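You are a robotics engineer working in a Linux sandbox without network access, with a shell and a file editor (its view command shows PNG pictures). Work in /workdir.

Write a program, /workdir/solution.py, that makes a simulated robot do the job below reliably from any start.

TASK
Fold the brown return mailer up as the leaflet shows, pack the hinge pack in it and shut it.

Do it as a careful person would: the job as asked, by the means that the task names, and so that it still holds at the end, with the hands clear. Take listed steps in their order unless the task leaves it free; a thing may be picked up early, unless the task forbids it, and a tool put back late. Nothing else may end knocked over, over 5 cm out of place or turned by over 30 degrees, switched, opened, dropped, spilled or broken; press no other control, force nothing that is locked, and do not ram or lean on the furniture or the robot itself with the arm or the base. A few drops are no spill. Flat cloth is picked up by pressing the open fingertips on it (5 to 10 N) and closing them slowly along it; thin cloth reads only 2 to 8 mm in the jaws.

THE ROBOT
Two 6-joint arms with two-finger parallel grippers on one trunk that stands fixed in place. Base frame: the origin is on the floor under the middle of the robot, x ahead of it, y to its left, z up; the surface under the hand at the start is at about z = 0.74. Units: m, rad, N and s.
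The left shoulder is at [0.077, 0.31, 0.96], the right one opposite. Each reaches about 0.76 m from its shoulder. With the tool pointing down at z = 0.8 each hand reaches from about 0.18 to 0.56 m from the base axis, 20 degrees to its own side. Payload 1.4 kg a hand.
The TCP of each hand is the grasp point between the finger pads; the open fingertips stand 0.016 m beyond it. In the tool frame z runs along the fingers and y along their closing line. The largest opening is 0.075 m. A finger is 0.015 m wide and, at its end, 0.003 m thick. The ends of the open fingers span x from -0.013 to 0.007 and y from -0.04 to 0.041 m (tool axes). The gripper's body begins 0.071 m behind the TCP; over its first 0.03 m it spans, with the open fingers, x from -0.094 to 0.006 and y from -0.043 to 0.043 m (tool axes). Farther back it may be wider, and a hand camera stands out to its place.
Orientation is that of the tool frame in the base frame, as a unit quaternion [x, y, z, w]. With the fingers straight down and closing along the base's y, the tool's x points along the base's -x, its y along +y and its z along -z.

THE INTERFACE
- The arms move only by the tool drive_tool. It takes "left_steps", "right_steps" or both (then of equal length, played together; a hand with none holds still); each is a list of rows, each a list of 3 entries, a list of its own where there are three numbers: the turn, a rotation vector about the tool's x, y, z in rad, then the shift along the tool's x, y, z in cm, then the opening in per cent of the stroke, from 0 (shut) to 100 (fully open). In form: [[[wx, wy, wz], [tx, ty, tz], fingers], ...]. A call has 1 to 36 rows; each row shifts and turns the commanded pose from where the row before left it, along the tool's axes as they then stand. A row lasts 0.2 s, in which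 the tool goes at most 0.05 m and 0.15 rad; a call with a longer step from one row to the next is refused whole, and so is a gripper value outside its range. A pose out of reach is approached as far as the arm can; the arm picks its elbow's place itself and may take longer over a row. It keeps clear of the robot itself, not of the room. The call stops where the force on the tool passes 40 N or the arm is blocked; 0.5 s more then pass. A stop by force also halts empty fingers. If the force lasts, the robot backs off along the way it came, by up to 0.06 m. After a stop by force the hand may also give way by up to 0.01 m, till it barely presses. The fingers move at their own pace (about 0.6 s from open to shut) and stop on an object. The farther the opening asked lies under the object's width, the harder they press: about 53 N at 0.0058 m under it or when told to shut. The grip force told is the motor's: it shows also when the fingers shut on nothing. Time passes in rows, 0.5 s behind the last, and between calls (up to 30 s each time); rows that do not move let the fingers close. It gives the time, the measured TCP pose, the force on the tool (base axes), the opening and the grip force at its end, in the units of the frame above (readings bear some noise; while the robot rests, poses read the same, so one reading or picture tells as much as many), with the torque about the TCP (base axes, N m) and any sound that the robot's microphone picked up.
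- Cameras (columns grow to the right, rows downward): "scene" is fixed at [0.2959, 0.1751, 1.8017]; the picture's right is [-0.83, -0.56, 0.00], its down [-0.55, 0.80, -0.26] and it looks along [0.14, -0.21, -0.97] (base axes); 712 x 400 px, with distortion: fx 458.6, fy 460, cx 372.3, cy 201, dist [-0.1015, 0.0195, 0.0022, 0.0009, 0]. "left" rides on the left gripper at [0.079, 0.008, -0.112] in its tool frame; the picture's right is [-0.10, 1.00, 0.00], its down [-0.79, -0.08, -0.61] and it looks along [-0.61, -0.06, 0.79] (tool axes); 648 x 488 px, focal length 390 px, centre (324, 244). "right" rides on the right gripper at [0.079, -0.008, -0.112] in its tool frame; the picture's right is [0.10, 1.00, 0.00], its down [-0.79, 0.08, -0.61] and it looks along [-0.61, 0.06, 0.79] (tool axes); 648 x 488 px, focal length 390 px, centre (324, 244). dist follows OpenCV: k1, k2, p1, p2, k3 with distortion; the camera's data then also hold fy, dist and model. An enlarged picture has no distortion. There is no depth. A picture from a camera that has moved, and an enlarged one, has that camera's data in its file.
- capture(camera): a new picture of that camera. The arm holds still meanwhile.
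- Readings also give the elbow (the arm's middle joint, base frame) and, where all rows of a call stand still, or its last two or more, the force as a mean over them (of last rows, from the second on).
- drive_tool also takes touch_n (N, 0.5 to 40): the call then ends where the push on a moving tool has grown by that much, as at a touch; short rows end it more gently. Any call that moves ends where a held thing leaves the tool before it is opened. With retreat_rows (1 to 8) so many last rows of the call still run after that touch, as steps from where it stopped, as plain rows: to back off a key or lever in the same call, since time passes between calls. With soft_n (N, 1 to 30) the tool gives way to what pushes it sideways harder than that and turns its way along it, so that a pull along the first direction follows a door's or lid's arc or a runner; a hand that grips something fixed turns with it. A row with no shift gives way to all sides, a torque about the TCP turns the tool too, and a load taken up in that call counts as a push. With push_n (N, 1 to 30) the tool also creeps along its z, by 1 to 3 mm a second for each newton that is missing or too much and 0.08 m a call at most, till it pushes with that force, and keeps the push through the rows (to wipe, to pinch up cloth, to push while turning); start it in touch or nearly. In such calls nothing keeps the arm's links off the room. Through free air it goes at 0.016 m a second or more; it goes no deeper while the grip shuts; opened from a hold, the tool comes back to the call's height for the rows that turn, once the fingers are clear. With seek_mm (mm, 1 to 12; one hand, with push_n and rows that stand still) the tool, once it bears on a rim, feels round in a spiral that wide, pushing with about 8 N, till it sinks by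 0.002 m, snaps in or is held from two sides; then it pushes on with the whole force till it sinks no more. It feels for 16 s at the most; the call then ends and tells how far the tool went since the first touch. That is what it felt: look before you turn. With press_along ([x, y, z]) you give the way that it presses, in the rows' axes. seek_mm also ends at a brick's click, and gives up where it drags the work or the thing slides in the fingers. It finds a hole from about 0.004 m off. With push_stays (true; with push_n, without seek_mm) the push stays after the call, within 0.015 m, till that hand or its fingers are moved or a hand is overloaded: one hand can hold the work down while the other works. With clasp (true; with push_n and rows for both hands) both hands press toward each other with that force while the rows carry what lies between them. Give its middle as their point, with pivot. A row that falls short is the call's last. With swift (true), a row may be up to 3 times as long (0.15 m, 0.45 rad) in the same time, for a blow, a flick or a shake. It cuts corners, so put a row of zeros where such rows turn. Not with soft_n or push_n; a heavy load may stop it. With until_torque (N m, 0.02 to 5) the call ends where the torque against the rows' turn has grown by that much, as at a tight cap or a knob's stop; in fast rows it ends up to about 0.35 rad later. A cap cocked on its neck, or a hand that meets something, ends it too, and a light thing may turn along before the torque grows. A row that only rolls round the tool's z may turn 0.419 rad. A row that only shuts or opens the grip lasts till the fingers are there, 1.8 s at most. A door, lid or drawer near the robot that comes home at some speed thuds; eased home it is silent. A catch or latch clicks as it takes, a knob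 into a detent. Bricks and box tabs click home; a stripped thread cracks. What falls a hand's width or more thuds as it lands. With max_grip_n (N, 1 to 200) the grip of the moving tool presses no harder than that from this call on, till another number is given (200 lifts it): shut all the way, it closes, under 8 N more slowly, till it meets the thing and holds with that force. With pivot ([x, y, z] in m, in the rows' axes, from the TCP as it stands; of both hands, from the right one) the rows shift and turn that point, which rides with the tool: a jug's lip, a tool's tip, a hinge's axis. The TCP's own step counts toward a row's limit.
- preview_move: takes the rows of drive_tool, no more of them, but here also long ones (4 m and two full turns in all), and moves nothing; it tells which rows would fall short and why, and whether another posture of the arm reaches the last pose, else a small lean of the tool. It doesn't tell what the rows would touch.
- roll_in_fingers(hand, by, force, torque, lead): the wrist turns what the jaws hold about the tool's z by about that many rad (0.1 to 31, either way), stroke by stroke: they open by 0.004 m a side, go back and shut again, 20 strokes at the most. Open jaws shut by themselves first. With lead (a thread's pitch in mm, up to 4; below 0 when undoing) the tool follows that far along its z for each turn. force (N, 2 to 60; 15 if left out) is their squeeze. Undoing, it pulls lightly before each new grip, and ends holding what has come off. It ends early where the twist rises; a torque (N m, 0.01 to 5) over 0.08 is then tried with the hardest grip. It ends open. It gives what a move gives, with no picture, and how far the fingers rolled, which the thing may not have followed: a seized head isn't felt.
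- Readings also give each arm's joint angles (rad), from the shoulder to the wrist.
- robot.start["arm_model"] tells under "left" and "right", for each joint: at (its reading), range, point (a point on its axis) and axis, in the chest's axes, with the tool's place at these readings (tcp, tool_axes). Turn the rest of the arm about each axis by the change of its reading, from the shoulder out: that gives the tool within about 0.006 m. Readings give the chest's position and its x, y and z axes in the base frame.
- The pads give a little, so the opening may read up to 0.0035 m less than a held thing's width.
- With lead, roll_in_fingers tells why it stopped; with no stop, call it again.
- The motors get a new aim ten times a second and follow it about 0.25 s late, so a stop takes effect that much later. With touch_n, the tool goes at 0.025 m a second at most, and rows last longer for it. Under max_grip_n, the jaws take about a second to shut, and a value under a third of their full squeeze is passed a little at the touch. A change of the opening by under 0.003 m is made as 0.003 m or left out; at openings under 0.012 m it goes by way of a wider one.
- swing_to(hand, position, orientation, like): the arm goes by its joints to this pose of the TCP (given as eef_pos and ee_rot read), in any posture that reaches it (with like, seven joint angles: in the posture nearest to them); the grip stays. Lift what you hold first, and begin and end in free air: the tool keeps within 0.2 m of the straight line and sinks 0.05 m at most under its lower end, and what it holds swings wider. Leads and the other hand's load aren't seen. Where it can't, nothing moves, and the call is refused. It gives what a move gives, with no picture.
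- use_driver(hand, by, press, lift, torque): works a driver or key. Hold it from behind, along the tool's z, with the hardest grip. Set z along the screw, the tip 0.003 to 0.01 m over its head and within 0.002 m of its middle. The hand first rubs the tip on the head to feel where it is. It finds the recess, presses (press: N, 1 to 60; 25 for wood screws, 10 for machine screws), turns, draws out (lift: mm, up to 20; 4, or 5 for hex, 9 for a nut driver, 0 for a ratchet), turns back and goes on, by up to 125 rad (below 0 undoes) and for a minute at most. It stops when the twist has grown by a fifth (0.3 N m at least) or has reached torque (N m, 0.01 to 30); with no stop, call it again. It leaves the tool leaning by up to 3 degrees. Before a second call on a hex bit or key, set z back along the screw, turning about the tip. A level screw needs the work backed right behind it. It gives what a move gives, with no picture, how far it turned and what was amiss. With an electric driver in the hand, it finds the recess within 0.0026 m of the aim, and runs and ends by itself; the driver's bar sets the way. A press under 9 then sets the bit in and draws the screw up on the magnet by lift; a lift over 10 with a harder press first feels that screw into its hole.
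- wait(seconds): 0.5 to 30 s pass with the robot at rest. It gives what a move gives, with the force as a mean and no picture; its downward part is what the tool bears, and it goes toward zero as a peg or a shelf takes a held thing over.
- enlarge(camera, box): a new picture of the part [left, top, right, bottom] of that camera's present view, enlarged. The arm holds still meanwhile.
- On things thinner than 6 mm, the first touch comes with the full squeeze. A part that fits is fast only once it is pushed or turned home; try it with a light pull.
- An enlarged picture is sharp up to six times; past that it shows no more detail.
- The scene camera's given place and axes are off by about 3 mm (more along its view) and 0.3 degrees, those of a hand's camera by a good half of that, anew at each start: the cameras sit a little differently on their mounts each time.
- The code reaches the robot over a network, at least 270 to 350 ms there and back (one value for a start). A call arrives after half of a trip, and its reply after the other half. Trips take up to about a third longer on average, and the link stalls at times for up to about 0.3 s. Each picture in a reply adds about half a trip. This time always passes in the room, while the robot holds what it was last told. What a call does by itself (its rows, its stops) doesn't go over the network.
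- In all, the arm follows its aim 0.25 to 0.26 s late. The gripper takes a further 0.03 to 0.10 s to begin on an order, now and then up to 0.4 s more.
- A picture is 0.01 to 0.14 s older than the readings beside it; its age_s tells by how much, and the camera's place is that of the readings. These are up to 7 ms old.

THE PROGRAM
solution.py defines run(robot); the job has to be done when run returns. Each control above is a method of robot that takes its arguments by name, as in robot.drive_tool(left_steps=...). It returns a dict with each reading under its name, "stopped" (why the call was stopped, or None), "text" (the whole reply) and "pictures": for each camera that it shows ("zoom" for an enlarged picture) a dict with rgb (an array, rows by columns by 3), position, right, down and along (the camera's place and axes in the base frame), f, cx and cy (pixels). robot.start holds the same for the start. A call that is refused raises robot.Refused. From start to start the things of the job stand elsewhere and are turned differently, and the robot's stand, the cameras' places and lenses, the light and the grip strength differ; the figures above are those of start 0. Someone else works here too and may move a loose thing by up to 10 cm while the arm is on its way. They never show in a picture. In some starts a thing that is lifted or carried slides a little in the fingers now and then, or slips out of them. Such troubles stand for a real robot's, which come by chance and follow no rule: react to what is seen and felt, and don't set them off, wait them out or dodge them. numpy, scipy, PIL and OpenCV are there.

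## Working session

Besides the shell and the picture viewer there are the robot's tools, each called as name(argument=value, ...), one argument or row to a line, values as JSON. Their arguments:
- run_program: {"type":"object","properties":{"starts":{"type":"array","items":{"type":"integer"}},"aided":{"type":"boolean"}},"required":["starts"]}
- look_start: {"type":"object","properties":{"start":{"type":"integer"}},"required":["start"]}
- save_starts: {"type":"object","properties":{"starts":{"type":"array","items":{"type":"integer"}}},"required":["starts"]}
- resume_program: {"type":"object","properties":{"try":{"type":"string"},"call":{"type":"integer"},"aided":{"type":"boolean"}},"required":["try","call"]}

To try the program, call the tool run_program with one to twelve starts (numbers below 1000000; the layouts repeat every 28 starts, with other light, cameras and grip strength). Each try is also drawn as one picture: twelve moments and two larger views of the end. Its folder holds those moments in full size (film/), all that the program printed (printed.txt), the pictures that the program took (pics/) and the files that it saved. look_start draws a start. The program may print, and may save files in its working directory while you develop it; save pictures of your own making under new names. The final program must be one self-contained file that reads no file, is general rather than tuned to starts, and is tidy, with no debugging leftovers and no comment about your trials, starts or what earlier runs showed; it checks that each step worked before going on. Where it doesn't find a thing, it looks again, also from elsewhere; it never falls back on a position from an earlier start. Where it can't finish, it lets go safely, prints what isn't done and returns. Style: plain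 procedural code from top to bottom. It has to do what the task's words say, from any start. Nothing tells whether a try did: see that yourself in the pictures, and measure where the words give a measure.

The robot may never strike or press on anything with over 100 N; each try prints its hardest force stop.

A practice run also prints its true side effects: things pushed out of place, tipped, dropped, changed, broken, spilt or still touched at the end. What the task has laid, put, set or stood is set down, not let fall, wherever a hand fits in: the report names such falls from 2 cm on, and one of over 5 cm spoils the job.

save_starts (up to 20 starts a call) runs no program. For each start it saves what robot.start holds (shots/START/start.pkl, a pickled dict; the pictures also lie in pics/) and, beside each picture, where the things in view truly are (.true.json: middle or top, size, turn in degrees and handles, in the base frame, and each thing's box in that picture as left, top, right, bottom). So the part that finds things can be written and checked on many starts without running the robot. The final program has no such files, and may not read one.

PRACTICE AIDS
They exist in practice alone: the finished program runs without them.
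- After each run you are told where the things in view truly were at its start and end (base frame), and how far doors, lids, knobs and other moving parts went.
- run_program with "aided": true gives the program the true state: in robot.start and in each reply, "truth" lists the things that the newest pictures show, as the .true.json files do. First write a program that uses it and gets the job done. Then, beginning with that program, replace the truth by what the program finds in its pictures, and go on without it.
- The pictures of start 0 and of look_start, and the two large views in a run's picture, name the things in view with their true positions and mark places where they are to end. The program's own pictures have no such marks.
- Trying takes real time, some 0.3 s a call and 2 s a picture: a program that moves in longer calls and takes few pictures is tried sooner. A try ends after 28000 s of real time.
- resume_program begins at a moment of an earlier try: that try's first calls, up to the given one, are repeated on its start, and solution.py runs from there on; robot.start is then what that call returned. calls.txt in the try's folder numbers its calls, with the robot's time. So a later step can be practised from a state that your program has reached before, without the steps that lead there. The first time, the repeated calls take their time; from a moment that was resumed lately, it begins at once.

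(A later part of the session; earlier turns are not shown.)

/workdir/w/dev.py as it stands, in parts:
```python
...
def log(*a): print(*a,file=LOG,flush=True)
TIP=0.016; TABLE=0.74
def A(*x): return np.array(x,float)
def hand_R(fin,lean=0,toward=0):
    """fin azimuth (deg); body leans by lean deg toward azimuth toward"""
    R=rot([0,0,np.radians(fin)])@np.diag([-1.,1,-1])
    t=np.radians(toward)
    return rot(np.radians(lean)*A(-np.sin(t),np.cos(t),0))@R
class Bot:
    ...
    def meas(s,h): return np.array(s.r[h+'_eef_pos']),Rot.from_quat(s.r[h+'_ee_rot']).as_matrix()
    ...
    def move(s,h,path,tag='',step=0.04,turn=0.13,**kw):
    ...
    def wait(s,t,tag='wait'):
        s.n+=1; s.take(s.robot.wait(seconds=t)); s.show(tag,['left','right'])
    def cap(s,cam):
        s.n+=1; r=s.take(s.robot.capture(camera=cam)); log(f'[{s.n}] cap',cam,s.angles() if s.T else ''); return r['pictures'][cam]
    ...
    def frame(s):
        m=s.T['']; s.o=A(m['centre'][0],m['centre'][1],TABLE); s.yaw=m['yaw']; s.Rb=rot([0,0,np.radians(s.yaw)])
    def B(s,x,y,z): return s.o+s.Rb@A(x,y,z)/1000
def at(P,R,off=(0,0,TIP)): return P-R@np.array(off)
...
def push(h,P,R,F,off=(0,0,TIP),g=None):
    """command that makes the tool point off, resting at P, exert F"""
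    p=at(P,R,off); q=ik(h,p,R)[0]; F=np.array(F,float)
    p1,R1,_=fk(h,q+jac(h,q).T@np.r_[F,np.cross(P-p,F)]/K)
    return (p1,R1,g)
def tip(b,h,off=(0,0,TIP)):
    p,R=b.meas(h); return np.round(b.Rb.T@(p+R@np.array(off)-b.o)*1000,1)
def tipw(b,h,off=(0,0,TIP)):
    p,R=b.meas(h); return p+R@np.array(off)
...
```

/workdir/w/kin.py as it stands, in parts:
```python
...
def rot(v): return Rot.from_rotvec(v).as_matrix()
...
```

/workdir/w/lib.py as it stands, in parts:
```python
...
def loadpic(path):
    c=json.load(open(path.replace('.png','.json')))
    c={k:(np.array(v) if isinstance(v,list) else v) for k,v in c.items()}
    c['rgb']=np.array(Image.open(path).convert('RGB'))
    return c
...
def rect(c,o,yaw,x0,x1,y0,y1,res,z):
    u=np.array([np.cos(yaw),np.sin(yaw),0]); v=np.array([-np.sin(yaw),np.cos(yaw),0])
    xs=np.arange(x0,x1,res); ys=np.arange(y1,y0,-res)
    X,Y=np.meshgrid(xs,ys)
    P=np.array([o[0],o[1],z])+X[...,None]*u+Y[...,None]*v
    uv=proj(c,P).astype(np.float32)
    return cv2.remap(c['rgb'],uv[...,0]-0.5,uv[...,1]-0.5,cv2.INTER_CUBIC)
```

View /workdir/start0/pics/000_scene.png

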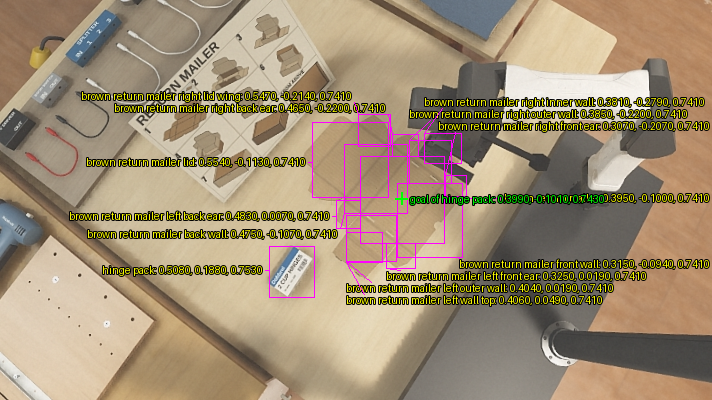

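View /workdir/w/top.png

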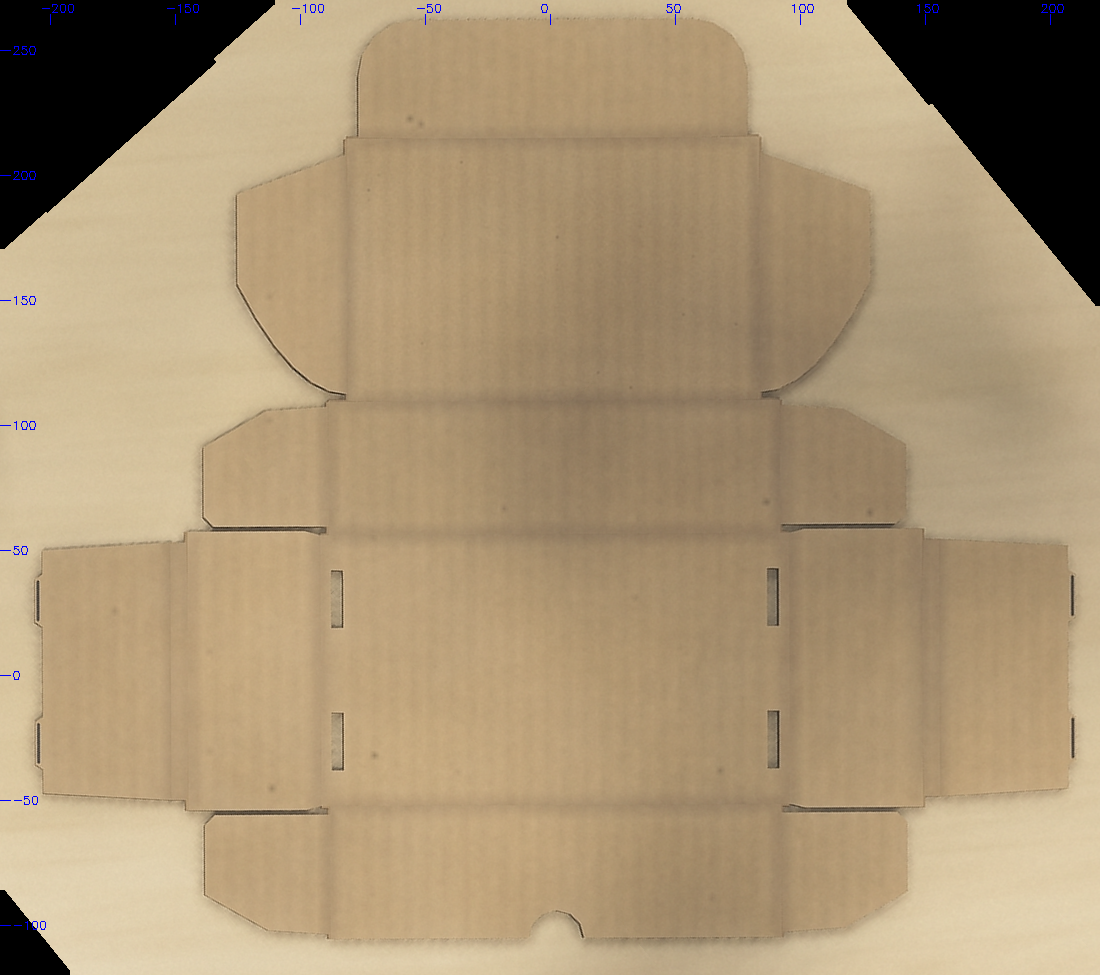

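```bash
cd /workdir; ls runs/015_start0 runs/015_start0/*/ | head -60; cat runs/013_start0/log.txt | cut -c1-260; cat runs/015_start0/log.txt | cut -c1-260; cat w/lib.py w/mont.py; python3 - <<E
import json
for s in range(28):
    t=json.load(open([f for f in __import__('glob').glob(f'shots/{s}/**/*scene*.true.json',recursive=True)][0]))
    t=t if isinstance(t,list) else t.get('things',t)
    d={x['name']:x for x in t}
    m=d.get('brown return mailer',{}); p=d.get('hinge pack',{})
    print(s,m.get('centre'),m.get('yaw'),p.get('centre'),p.get('yaw'),[ (n,x.get('centre')) for n,x in d.items() if 'mailer' not in n and 'pack' not in n])
E
```

```text
runs/015_start0:
calls.txt
film
film.png
hist.pkl
log.txt
pics
printed.txt
solution.py

runs/015_start0/film/:
00_0s.png
01_7s.png
02_7s.png
03_12s.png
04_18s.png
05_18s.png
06_24s.png
07_24s.png
08_31s.png
09_51s.png
10_51s.png
11_52s.png

runs/015_start0/pics/:
000_left.json
000_left.png
000_right.json
000_right.png
000_scene.json
000_scene.png
006_right.json
006_right.png
017_right.json
017_right.png
[1] 3s above r [313.6, -133.8, 857.2] e[-0.8, 0.8, -1.2] F[-5.0, -4.4, 0.2] g74.9   | [[0.395, -0.1, 0.741], -95.0, 0]
[2] 5s tilt r [312.6, -130.9, 778.5] e[-0.8, -2.0, -2.5] F[0.3, -1.1, 0.9] g74.9   | [[0.395, -0.1, 0.741], -95.0, 0]
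[3] 6s down r [313.0, -130.4, 757.6] e[-1.2, -2.5, -3.6] F[-1.1, -1.6, 2.9] g74.9   | [[0.395, -0.1, 0.741], -95.0, 0]
[4] 8s press r [310.2, -129.1, 755.2] e[-31.8, -8.1, -21.2] F[0.9, -2.2, 14.3] g74.5   | [[0.395, -0.1, 0.741], -94.0, 0]
[ 36.  -43.8   0.8] [  36.3 -118.7   -2.4]
[6] 11s close r [311.3, -130.0, 754.9] e[-28.4, -7.2, -20.9] F[-1.3, -1.2, 16.0] g72.5  FW=0.4 | [[0.394, -0.1, 0.741], -95.0, 0]
[ 37.  -44.    0.2] [  37.  -116.4   -2.4] 5.8
[8] 13s close r [310.6, -129.9, 754.9] e[-27.7, -7.3, -20.9] F[-0.2, 0.1, 14.0] g71.4  FW=0.4 | [[0.394, -0.1, 0.741], -95.0, 0]
[ 37.2 -45.2   0.2] [  36.9 -116.6   -2.4] 8.0
[10] 16s close r [308.2, -130.5, 755.1] e[-25.3, -6.7, -21.1] F[-2.3, -1.3, 16.3] g64.7  FW=1.5 | [[0.394, -0.1, 0.741], -94.0, 0]
[ 38.2 -51.   -0. ] [  37.6 -115.7   -1.8] 12.1
[12] 18s rot1 r [306.8, -130.8, 755.7] e[-20.3, -5.9, -21.1] F[-3.0, 0.0, 15.9] g60.5  FW=2.3 | [[0.394, -0.1, 0.741], -94.0, 0]
[ 38.9 -54.7   0.1] [  38.1 -115.2   -0.7] 11.0
[14] 19s rot2 r [307.6, -131.2, 756.4] e[-16.8, -4.9, -21.4] F[-6.0, -0.6, 16.0] g60.1  FW=4.1 | [[0.394, -0.1, 0.741], -94.0, 0]
[ 39.3 -54.5   0. ] [  38.4 -114.6    0.8] 10.0
[16] 21s rot3 r [308.1, -131.1, 756.8] e[-15.4, -4.5, -21.3] F[-2.8, 0.3, 15.1] g60.1  FW=5.5 | [[0.394, -0.1, 0.741], -94.0, 0]
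[ 39.  -54.4  -0.2] [  38.3 -114.4    1.8] 10.0
[18] 22s rot4 r [308.4, -131.0, 757.8] e[-14.1, -4.1, -21.8] F[-2.8, 0.2, 14.2] g60.1  FW=7.0 | [[0.394, -0.1, 0.741], -94.0, 0]
[ 38.9 -54.4   0.2] [  38.1 -114.4    3.4] 8.9
[20] 24s rot5 r [308.9, -131.4, 758.1] e[-12.9, -3.2, -21.6] F[-3.2, 1.6, 14.2] g60.1  FW=7.9 | [[0.394, -0.1, 0.741], -94.0, 0]
[ 39.2 -54.1   0.1] [  38.5 -114.1    4.1] 9.5
[22] 26s rot6 r [309.4, -131.4, 758.5] e[-11.7, -2.7, -21.6] F[-3.3, -0.9, 14.8] g60.1  FW=9.3 | [[0.394, -0.1, 0.741], -94.0, 0]
[ 39.1 -54.   -0.1] [  38.5 -113.9    5.2] 8.9
[24] 27s rot8 r [310.3, -131.9, 759.3] e[-9.0, -1.2, -21.8] F[-0.7, 2.6, 15.3] g60.1  FW=11.3 | [[0.394, -0.1, 0.741], -94.0, 0]
[ 39.5 -53.6  -0. ] [  38.9 -113.3    6.8] 8.1
[26] 29s rot12 r [314.4, -132.1, 760.8] e[-5.7, 1.0, -22.4] F[-0.4, -0.3, 14.0] g53.8   | [[0.394, -0.1, 0.741], -94.0, 0]
[ 39.1 -53.9   0.2] [  38.9 -106.8    9.9] 0.0
[1] 3s tilt r [316.0, -132.0, 778.7] e[-1.2, -1.1, -2.7] F[-0.8, 0.1, 2.4] g74.9   | [[0.395, -0.1, 0.741], -95.0, 0]
[2] 5s down r [316.6, -131.7, 760.3] e[-1.8, -1.4, -6.3] F[0.6, -0.2, 3.6] g74.9   | [[0.395, -0.1, 0.742], -95.0, 0]
[3] 7s press r [311.8, -130.4, 755.8] e[-43.7, -10.8, -26.9] F[6.8, 0.0, 16.9] g74.5  FW=-0.6 | [[0.395, -0.1, 0.742], -95.0, 0]
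[ 37.  -42.5   0.5] [  37.5 -117.4   -0.9]
[4] 9s roll r [329.8, -132.8, 762.9] e[12.1, 11.3, -41.5] F[-3.3, -1.9, 18.6] g51.1   | [[0.394, -0.1, 0.741], -95.0, 0]
[ 38.1 -45.2  -2.1] [ 38.9 -91.9  18.6] 0.1 [-0.04, -0.36, -0.02]
[5] cap right  | [[0.394, -0.1, 0.741], -95.0, 0]
[6] 11s relax r [326.6, -133.7, 768.3] e[3.2, 0.9, -5.4] F[4.9, 2.3, 1.8] g55.8   | [[0.394, -0.1, 0.741], -95.0, 0]
[7] 12s off r [326.5, -131.6, 801.8] e[3.3, -1.2, 1.1] F[0.5, 0.0, -2.0] g74.9   | [[0.395, -0.101, 0.742], -94.0, 0]
[8] 16s wait l [272.2, 448.9, 987.9] e[0.0, -0.1, 0.0] F[-0.4, 0.7, -0.2] g74.9 r [326.7, -131.5, 802.3] e[3.1, -1.3, 0.6] F[-0.4, -0.1, -0.6] g74.9   | [[0.395, -0.101, 0.742], -94.0, 0]
[9] 18s tilt r [316.6, -134.6, 777.5] e[-1.2, -0.9, -1.5] F[0.6, 0.6, 1.1] g74.9   | [[0.395, -0.101, 0.742], -94.0, 0]
[10] 20s down r [315.7, -134.7, 759.9] e[-0.3, -0.8, -5.9] F[-2.0, -0.9, 4.4] g74.9  FW=-0.3 | [[0.395, -0.101, 0.742], -94.0, 0]
[11] 22s press r [312.1, -133.3, 756.1] e[-45.0, -10.6, -27.2] F[4.7, -0.5, 19.2] g74.1  FW=-0.7 | [[0.395, -0.101, 0.742], -94.0, 0]
[ 38.2 -42.6   1. ] [  37.2 -117.5   -0.8]
[12] 24s roll r [325.8, -137.2, 763.2] e[15.3, 12.9, -41.9] F[-5.3, -1.2, 18.5] g51.5   | [[0.394, -0.1, 0.741], -95.0, 0]
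[ 40.9 -49.7  -2.1] [ 41.  -96.6  19.4] 0.1 [-0.11, -0.37, -0.03]
[13] cap right  | [[0.394, -0.1, 0.741], -95.0, 0]
[14] 25s relax r [322.1, -137.8, 768.8] e[3.7, 0.6, -5.6] F[5.8, 2.7, 0.9] g56.6   | [[0.394, -0.1, 0.741], -95.0, 0]
[15] 27s off r [322.8, -135.6, 800.3] e[3.0, -1.6, 2.9] F[-4.7, -2.4, -0.6] g74.9   | [[0.395, -0.101, 0.742], -94.0, 0]
[16] 31s wait l [272.3, 448.9, 987.9] e[-0.1, -0.1, 0.0] F[0.7, -0.3, -0.1] g74.9 r [323.4, -135.8, 801.0] e[2.4, -1.4, 2.2] F[0.7, -0.7, -0.5] g74.9   | [[0.395, -0.101, 0.742], -94.0, 0]
[17] 51s wait l [272.3, 448.9, 987.9] e[-0.1, -0.1, 0.0] F[0.3, -0.2, -0.8] g74.9 r [324.1, -135.6, 801.3] e[1.7, -1.6, 1.9] F[-0.4, -0.2, -0.5] g74.9   | [[0.395, -0.101, 0.742], -94.0, 0]
import numpy as np, json, cv2, pickle
from PIL import Image
def loadpic(path):
    c=json.load(open(path.replace('.png','.json')))
    c={k:(np.array(v) if isinstance(v,list) else v) for k,v in c.items()}
    c['rgb']=np.array(Image.open(path).convert('RGB'))
    return c
def proj(c,P):
    P=np.asarray(P,float)
    d=P-c['position']
    z=d@c['along']; x=d@c['right']/z; y=d@c['down']/z
    if c.get('dist') is not None:
        k1,k2,p1,p2,k3=c['dist']; r2=x*x+y*y; g=1+k1*r2+k2*r2*r2+k3*r2**3
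        x,y=x*g+2*p1*x*y+p2*(r2+2*x*x), y*g+p1*(r2+2*y*y)+2*p2*x*y
    return np.stack([c['cx']+c['f']*x, c['cy']+c.get('fy',c['f'])*y],-1)
def rect(c,o,yaw,x0,x1,y0,y1,res,z):
    u=np.array([np.cos(yaw),np.sin(yaw),0]); v=np.array([-np.sin(yaw),np.cos(yaw),0])
    xs=np.arange(x0,x1,res); ys=np.arange(y1,y0,-res)
    X,Y=np.meshgrid(xs,ys)
    P=np.array([o[0],o[1],z])+X[...,None]*u+Y[...,None]*v
    uv=proj(c,P).astype(np.float32)
    return cv2.remap(c['rgb'],uv[...,0]-0.5,uv[...,1]-0.5,cv2.INTER_CUBIC)
import sys,glob
from PIL import Image, ImageDraw
def mont(fs,out,cols=2,scale=1.0):
    ims=[Image.open(x).convert('RGB') for x in fs]
    w=int(max(i.width for i in ims)*scale); h=int(max(i.height for i in ims)*scale)
    W=Image.new('RGB',(w*cols,h*((len(ims)+cols-1)//cols)))
    for i,(im,f) in enumerate(zip(ims,fs)):
        im=im.resize((int(im.width*scale),int(im.height*scale)),Image.LANCZOS)
        ImageDraw.Draw(im).text((3,3),f.split('/')[-1],fill=(255,0,0))
        W.paste(im,((i%cols)*w,(i//cols)*h))
    W.save(out)
if __name__=='__main__':
    mont(sys.argv[3:],'/workdir/w/m.png',int(sys.argv[1]),float(sys.argv[2]))
0 [0.395, -0.1, 0.741] -95.0 [0.508, 0.188, 0.753] -88.0 []
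1 [0.449, -0.132, 0.741] -120.0 [0.634, 0.132, 0.753] -91.0 []
2 [0.363, -0.149, 0.741] 15.0 [0.574, 0.07, 0.753] -89.0 []
3 [0.402, -0.065, 0.741] -105.0 [0.549, 0.185, 0.753] -89.0 []
4 [0.474, -0.082, 0.741] -94.0 [0.659, 0.146, 0.753] -92.0 []
5 [0.461, 0.019, 0.741] -110.0 [0.605, 0.215, 0.753] -90.0 []
6 [0.4, -0.064, 0.741] 28.0 [0.582, 0.238, 0.753] -89.0 []
7 [0.491, -0.164, 0.741] -172.0 [0.663, 0.141, 0.753] -90.0 []
8 [0.399, -0.235, 0.741] -112.0 [0.533, 0.016, 0.753] -88.0 []
9 [0.427, 0.002, 0.741] -150.0 [0.609, 0.237, 0.753] -89.0 []
10 [0.37, -0.097, 0.741] -123.0 [0.52, 0.118, 0.753] -89.0 []
11 [0.389, -0.239, 0.741] 33.0 [0.556, -0.007, 0.753] -88.0 []
12 [0.476, -0.219, 0.741] -23.0 [0.686, 0.05, 0.753] -89.0 []
13 [0.423, -0.094, 0.741] 122.0 [0.632, 0.091, 0.753] -88.0 []
14 [0.454, -0.196, 0.741] 112.0 [0.576, 0.103, 0.753] -93.0 []
15 [0.377, -0.048, 0.741] -76.0 [0.546, 0.208, 0.753] -90.0 []
16 [0.462, -0.174, 0.741] -57.0 [0.677, 0.081, 0.753] -88.0 []
17 [0.403, -0.254, 0.741] -107.0 [0.555, 0.013, 0.753] -88.0 []
18 [0.424, -0.098, 0.741] -37.0 [0.628, 0.188, 0.753] -91.0 []
19 [0.447, -0.061, 0.741] -97.0 [0.587, 0.161, 0.753] -89.0 []
20 [0.475, -0.012, 0.741] -76.0 [0.638, 0.252, 0.753] -93.0 []
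21 [0.377, -0.15, 0.741] -116.0 [0.577, 0.069, 0.753] -89.0 []
22 [0.415, -0.092, 0.741] -93.0 [0.617, 0.188, 0.753] -88.0 [('seat cover', [0.662, -0.669, 0.798]), ('stool seat board', [0.66, -0.67, 0.789])]
23 [0.395, -0.161, 0.741] -165.0 [0.568, 0.124, 0.753] -89.0 []
24 [0.449, -0.07, 0.741] 175.0 [0.574, 0.25, 0.753] -89.0 []
25 [0.463, -0.245, 0.741] -78.0 [0.691, 0.018, 0.753] -89.0 []
26 [0.449, -0.122, 0.742] -86.0 [0.575, 0.064, 0.753] -89.0 []
27 [0.438, -0.102, 0.741] -58.0 [0.611, 0.147, 0.753] -87.0 []
```

```bash
cd /workdir; cat > w/topv.py <<'E'
import sys; sys.path.insert(0,'/workdir/w')
from lib import *
import glob
def top(s):
    f=sorted(glob.glob(f'/workdir/shots/{s}/**/*scene.png',recursive=True))[0]; c=loadpic(f)
    im=rect(c,(0,0),-np.pi/2,-0.55,0.6,0.1,0.95,0.0035,0.74).copy()
    for x in (0.2,0.3,0.4,0.5,0.6,0.7,0.8):
        v=int((0.95-x)/0.0035); cv2.line(im,(0,v),(12,v),(255,0,0),1); cv2.line(im,(150,v),(164,v),(255,0,0),1)
    for y in (-0.4,-0.2,0,0.2,0.4):
        u=int((0.55-y)/0.0035); cv2.line(im,(u,225),(u,243),(255,0,0),1)
    cv2.putText(im,str(s),(14,16),0,0.6,(0,0,255),2)
    return im
ims=[top(int(s)) for s in sys.argv[1:]]
while len(ims)%5: ims.append(ims[0]*0)
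Image.fromarray(np.vstack([np.hstack(ims[i:i+5]) for i in range(0,len(ims),5)])).save('/workdir/w/m.png')
E
python3 w/topv.py $(seq 0 27)
```

```text
(no output)
```

View /workdir/w/m.png

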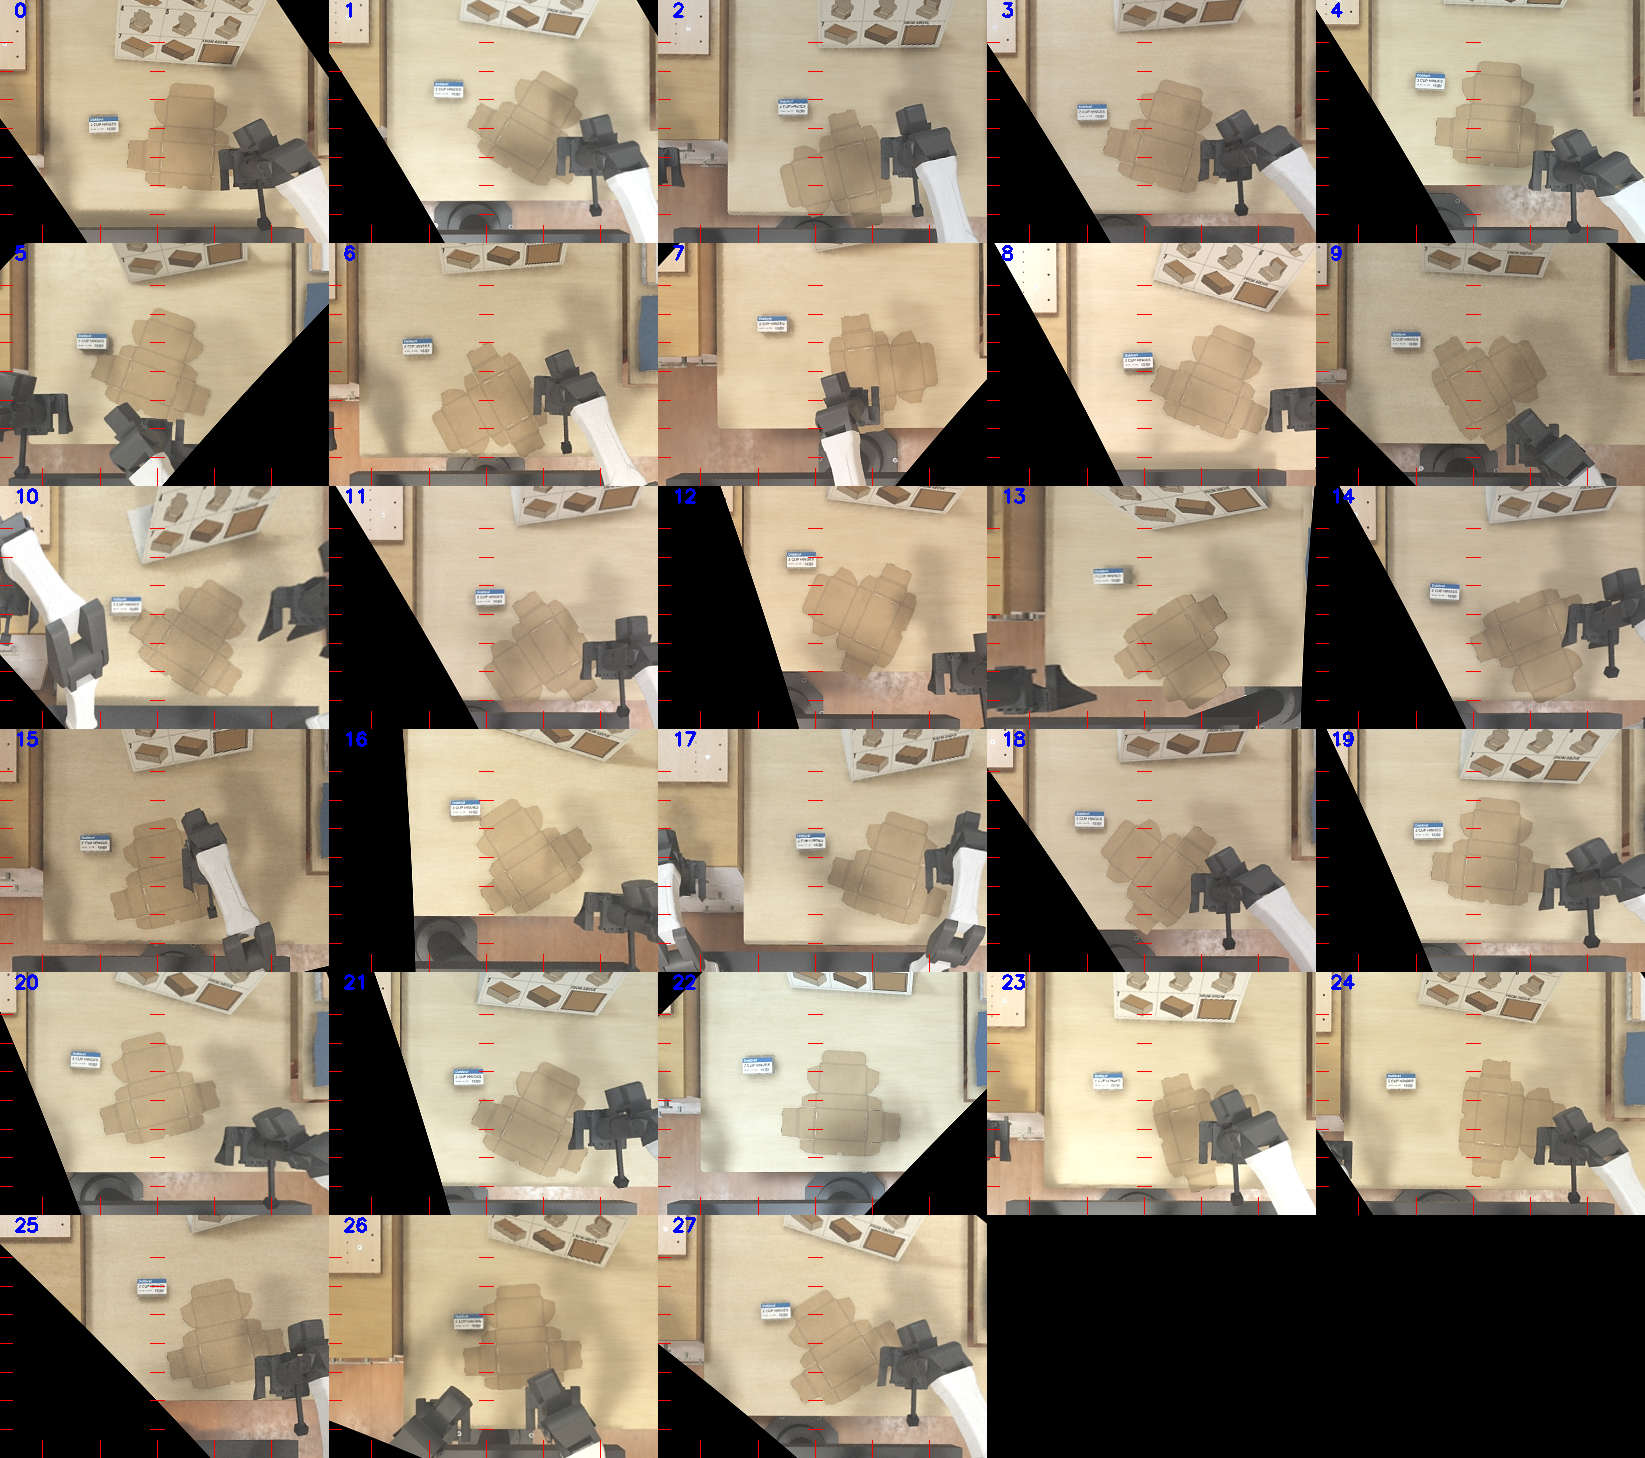

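```bash
cd /workdir; ls runs/013_start0/pics/*.png; python3 w/mont.py 3 0.8 runs/013_start0/pics/005_right.png runs/013_start0/pics/011_right.png runs/013_start0/pics/025_right.png 2>&1 | tail -1; cat runs/013_start0/pics/005_right.json; cat runs/013_start0/solution.py
```

```text
runs/013_start0/pics/000_left.png
runs/013_start0/pics/000_right.png
runs/013_start0/pics/000_scene.png
runs/013_start0/pics/006_zoom.png
runs/013_start0/pics/008_zoom.png
runs/013_start0/pics/011_zoom.png
runs/013_start0/pics/013_zoom.png
runs/013_start0/pics/015_zoom.png
runs/013_start0/pics/018_zoom.png
runs/013_start0/pics/020_zoom.png
runs/013_start0/pics/022_zoom.png
runs/013_start0/pics/024_zoom.png
runs/013_start0/pics/027_zoom.png
runs/013_start0/pics/029_zoom.png
runs/013_start0/pics/031_zoom.png
FileNotFoundError: [Errno 2] No such file or directory: 'runs/013_start0/pics/005_right.png'
import sys; sys.path.insert(0,'/workdir/w')
from dev import *
def run(robot):
    b=Bot(robot); b.frame(); h='right'
    ex,ey,ez=b.Rb.T
    R0=hand_R(b.yaw+180); s=np.sign(R0[:,1]@ey)
    Rt=lambda deg: rot(-ex*np.radians(deg))@R0     # + : body leans inward, outer finger rises
    offA=lambda g:(0,s*g/2,TIP)
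    mid=b.B(40,-79,0); lev=-3.5
    b.move(h,[(at(mid+ez*0.1,R0),R0,100)],'above')
    R=Rt(lev); b.move(h,[(at(mid+ez*0.02,R),R,100)],'tilt'); b.move(h,[(at(mid-ez*0.002,R),R,100)],'down',step=0.008)
    PA=tipw(b,h,offA(0.075)); box=[350,150,470,240]
    b.move(h,[push(h,PA,R,-ez*16,offA(0.075),100)],'press',step=0.008); log(tip(b,h,offA(0.075)),tip(b,h,offA(-0.075))); hz(b,h,box)
    for f in (7,12,18):
        b.move(h,[push(h,PA,R,-ez*16,offA(0.068),70)]*6,'close',max_grip_n=f)
        g=b.r[h+'_finger_gap']; log(tip(b,h,offA(g)),tip(b,h,offA(-g)),b.r[h+'_grip_force']); hz(b,h,box)
    for d in (1,2,3,4,5,6,8,12):
        R=Rt(lev+d); g=b.r[h+'_finger_gap']
        b.move(h,[push(h,PA,R,-ez*16,offA(g),70)],f'rot{d}',turn=0.05,max_grip_n=12)
        g=b.r[h+'_finger_gap']; log(tip(b,h,offA(g)),tip(b,h,offA(-g)),b.r[h+'_grip_force']); hz(b,h,box)cat: runs/013_start0/pics/005_right.json: No such file or directory
```

View /workdir/w/m.png

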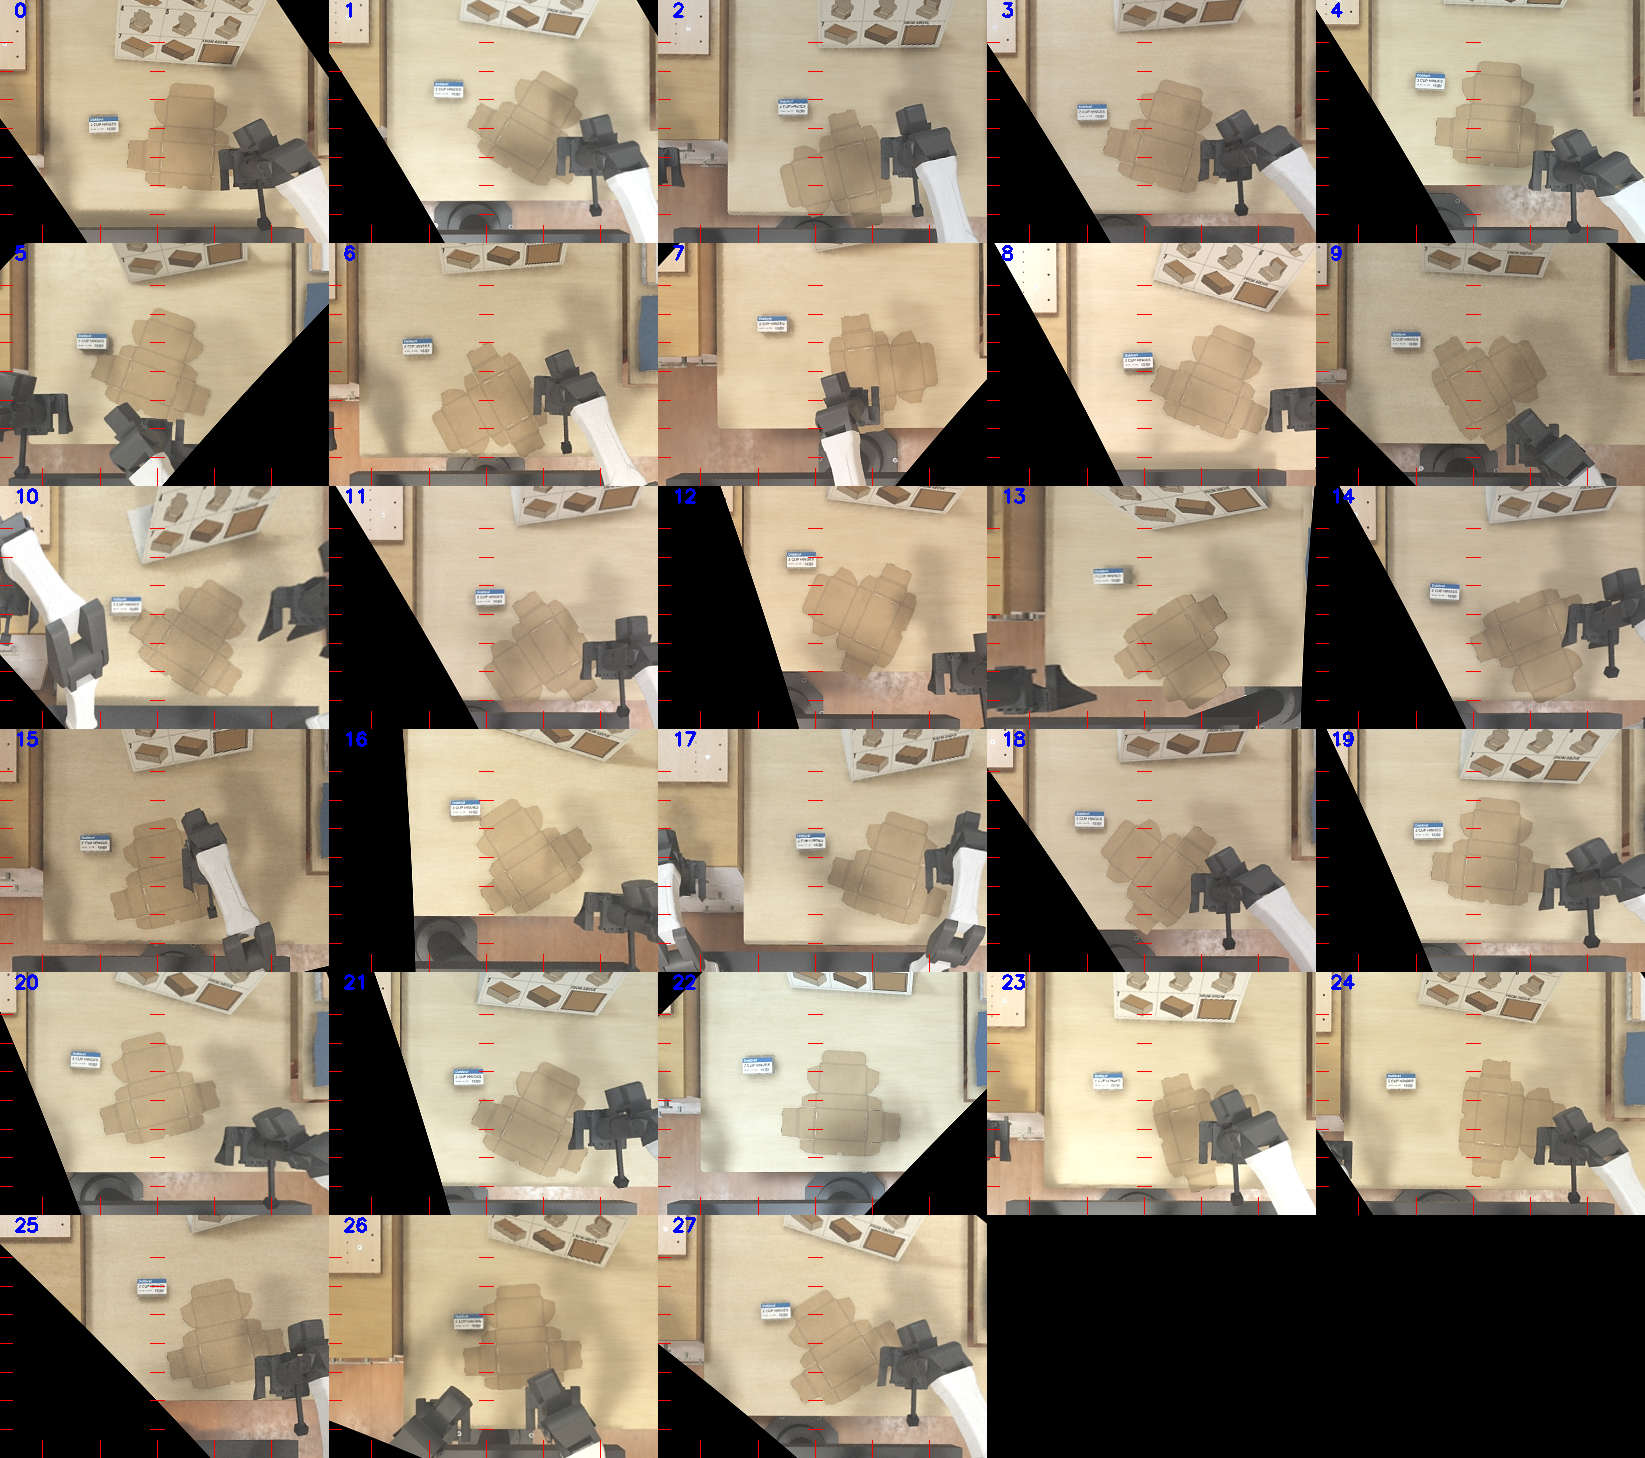

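```bash
cd /workdir; P=runs/013_start0/pics; python3 w/mont.py 4 0.5 $P/006_zoom.png $P/013_zoom.png $P/022_zoom.png $P/029_zoom.png $P/031_zoom.png runs/015_start0/pics/006_right.png runs/015_start0/film/02_7s.png runs/015_start0/film/04_18s.png && echo ok
```

```text
ok
```

View /workdir/w/m.png

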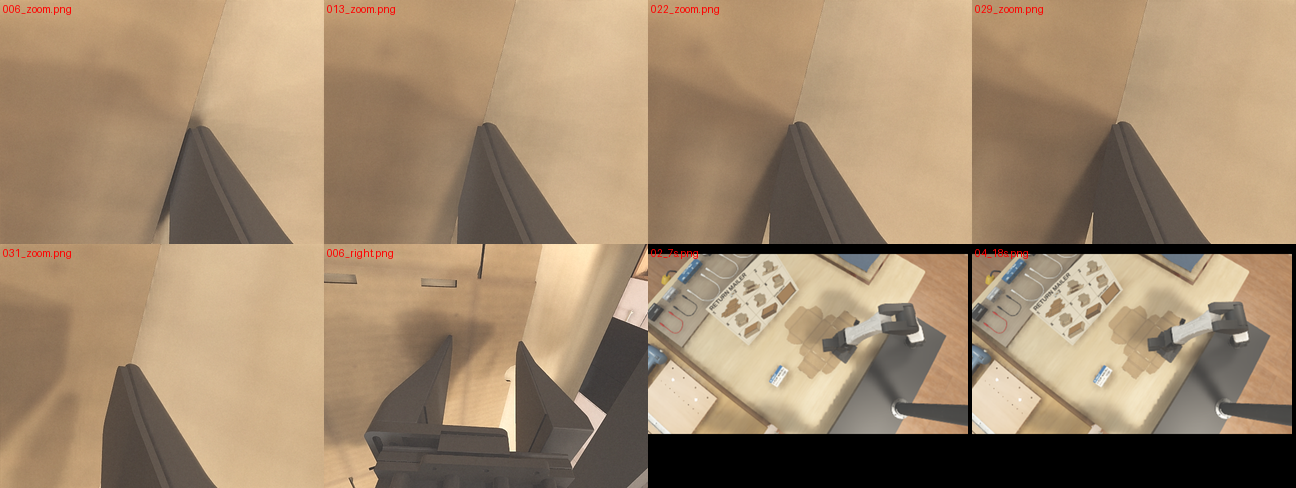

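```bash
cd /workdir; cat > solution.py <<'E'
import sys; sys.path.insert(0,'/workdir/w')
from dev import *
def pinch_up(b,h,mid,out,R0,N,sched,name,lev=-3.5):
    ez=A(0,0,1); s=np.sign(R0[:,1]@-out); ax=np.cross(out,ez)
    Rt=lambda deg: rot(ax*np.radians(deg))@R0
    offA=lambda g:(0,s*g/2,TIP)
    R=Rt(lev); b.move(h,[(at(mid+ez*0.08,R),R,100),(at(mid+ez*0.02,R),R,100)],'tilt'); b.move(h,[(at(mid-ez*0.002,R),R,100)],'down',step=0.008)
    PA=tipw(b,h,offA(0.075))
    b.move(h,[push(h,PA,R,-ez*N,offA(0.075),100)],'press',step=0.008); log(tip(b,h,offA(0.075)),tip(b,h,offA(-0.075)))
    b.cap(h)
    for d,g in sched:
        b.move(h,[push(h,PA+out*min(0.072-g,0.016),Rt(lev+d),-ez*N,offA(g),g/0.00075)],f'roll{d}',turn=0.149,step=0.049)
        g=b.r[h+'_finger_gap']; log('   ',tip(b,h,offA(g)),tip(b,h,offA(-g)),b.r[h+'_grip_force'],b.r[h+'_moment'])
        if d>10 and b.T[name]['now']<3: break
    b.cap(h)
    p,R=b.meas(h); b.move(h,[(p,R,100)],'relax'); b.move(h,[(p+ez*0.07,R,100)],'off')
    b.wait(3)
    return b.T[name]['now']>3
def run(robot):
    b=Bot(robot); b.frame(); h='right'
    ex,ey,ez=b.Rb.T
    sched=[(0,.067),(3,.064),(8,.061),(15,.058),(23,.055),(30,.052),(36,.046),(36,.03),(20,.01)]
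    for y in (-85,):
        b.frame()
        if pinch_up(b,h,b.B(40,y,0),-ey,hand_R(b.yaw+180),20,sched,'front wall'): break
    else:
      for x in (112,118):
        b.frame()
        if pinch_up(b,h,b.B(x,-80,0),ex,hand_R(b.yaw+90),14,sched,'right front ear'): break
    b.wait(20)
E
cat > w/L <<'E'
#!/bin/bash
cat $(ls -d /workdir/runs/* | tail -1)/log.txt | cut -c1-${1:-230}
E
chmod +x w/L
```

```text
(no output)
```

run_program(
  starts=[0],
  aided=true,
)

```text
start 0: the program ran to its end; ended at 79 s after 37 calls; force stops 0; side effects: none; picture: runs/016_start0/film.png
truly, at the start (base frame, m): brown return mailer middle [0.395, -0.1, 0.741], turned -95.0 degrees; hinge pack middle [0.508, 0.188, 0.753], turned -88.0 degrees; brown return mailer inside top [0.399, -0.101, 0.743], turned -95.0 degrees; brown return mailer right front ear middle [0.307, -0.207, 0.741], turned to -0.0 degrees (shut 90.0, open 0.0); brown return mailer front wall middle [0.315, -0.094, 0.741], turned to -0.0 degrees (shut 90.0, open 0.0); brown return mailer right outer wall middle [0.385, -0.22, 0.741], turned to -0.0 degrees (shut 90.0, open 0.0); brown return mailer right wall top middle [0.383, -0.25, 0.741], turned to 0.0 degrees (shut 90.0, open 0.0); brown return mailer right inner wall middle [0.381, -0.279, 0.741], turned to 0.0 degrees (shut 90.0, open 0.0); brown return mailer right back ear middle [0.465, -0.22, 0.741], turned to 0.0 degrees (shut 90.0, open 0.0); brown return mailer left front ear middle [0.325, 0.019, 0.741], turned to -0.0 degrees (shut 90.0, open 0.0); brown return mailer back wall middle [0.475, -0.107, 0.741], turned to -0.0 degrees (shut 90.0, open 0.0); brown return mailer left outer wall middle [0.404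, 0.019, 0.741], turned to -0.0 degrees (shut 90.0, open 0.0); brown return mailer left wall top middle [0.406, 0.049, 0.741], turned to 0.0 degrees (shut 90.0, open 0.0); brown return mailer right lid wing middle [0.547, -0.214, 0.741], turned to 0.0 degrees (shut 90.0, open 0.0); brown return mailer left back ear middle [0.483, 0.007, 0.741], turned to 0.0 degrees (shut 90.0, open 0.0); brown return mailer lid middle [0.554, -0.113, 0.741], turned to -0.0 degrees (shut 90.0, open 0.0)
truly, at the end (base frame, m): brown return mailer middle [0.392, -0.104, 0.742], turned -94.0 degrees; hinge pack middle [0.508, 0.188, 0.753], turned -88.0 degrees; brown return mailer inside top [0.396, -0.105, 0.743], turned -94.0 degrees; brown return mailer right front ear middle [0.305, -0.212, 0.742], turned to 0.1 degrees (shut 90.0, open 0.0); brown return mailer right outer wall middle [0.384, -0.224, 0.742], turned to 0.1 degrees (shut 90.0, open 0.0); brown return mailer right wall top middle [0.382, -0.254, 0.742], turned to -0.0 degrees (shut 90.0, open 0.0); brown return mailer right inner wall middle [0.38, -0.283, 0.742], turned to -0.0 degrees (shut 90.0, open 0.0); brown return mailer front wall middle [0.312, -0.099, 0.742], turned to 0.0 degrees (shut 90.0, open 0.0); brown return mailer right back ear middle [0.463, -0.223, 0.742], turned to 0.0 degrees (shut 90.0, open 0.0); brown return mailer back wall middle [0.473, -0.11, 0.742], turned to -0.0 degrees (shut 90.0, open 0.0); brown return mailer left front ear middle [0.321, 0.014, 0.742], turned to 0.0 degrees (shut 90.0, open 0.0); brown return mailer right lid wing middle [0.545, -0.216, 0.742], turned to 0.0 degrees (shut 90.0, open 0.0); brown return mailer left outer wall middle [0.4, 0.015, 0.742], turned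 to 0.0 degrees (shut 90.0, open 0.0); brown return mailer lid middle [0.551, -0.115, 0.742], turned to 0.0 degrees (shut 90.0, open 0.0); brown return mailer left wall top middle [0.402, 0.045, 0.742], turned to 0.0 degrees (shut 90.0, open 0.0); brown return mailer left back ear middle [0.479, 0.003, 0.742], turned to 0.0 degrees (shut 90.0, open 0.0)
truly, parts that move: brown return mailer right front ear turns from 90 (shut) to 0 (open) degrees: -0 at the start, -0 to 0.1 on the way, 0.1 at the end; brown return mailer front wall turns from 90 (shut) to 0 (open) degrees: -0 at the start, -0 to 1.9 on the way, 0 at the end; brown return mailer right outer wall turns from 90 (shut) to 0 (open) degrees: -0 at the start, -0 to 0.2 on the way, 0.1 at the end; brown return mailer right wall top turns from 90 (shut) to 0 (open) degrees: 0 at the start, 0 to 0 on the way, -0 at the end; brown return mailer right inner wall turns from 90 (shut) to 0 (open) degrees: 0 at the start, 0 to 0 on the way, -0 at the end; brown return mailer right back ear turns from 90 (shut) to 0 (open) degrees: 0 at the start, 0 to 0 on the way, 0 at the end; brown return mailer left front ear turns from 90 (shut) to 0 (open) degrees: -0 at the start, -0 to -0 on the way, 0 at the end; brown return mailer back wall turns from 90 (shut) to 0 (open) degrees: -0 at the start, -0 to -0 on the way, -0 at the end
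```

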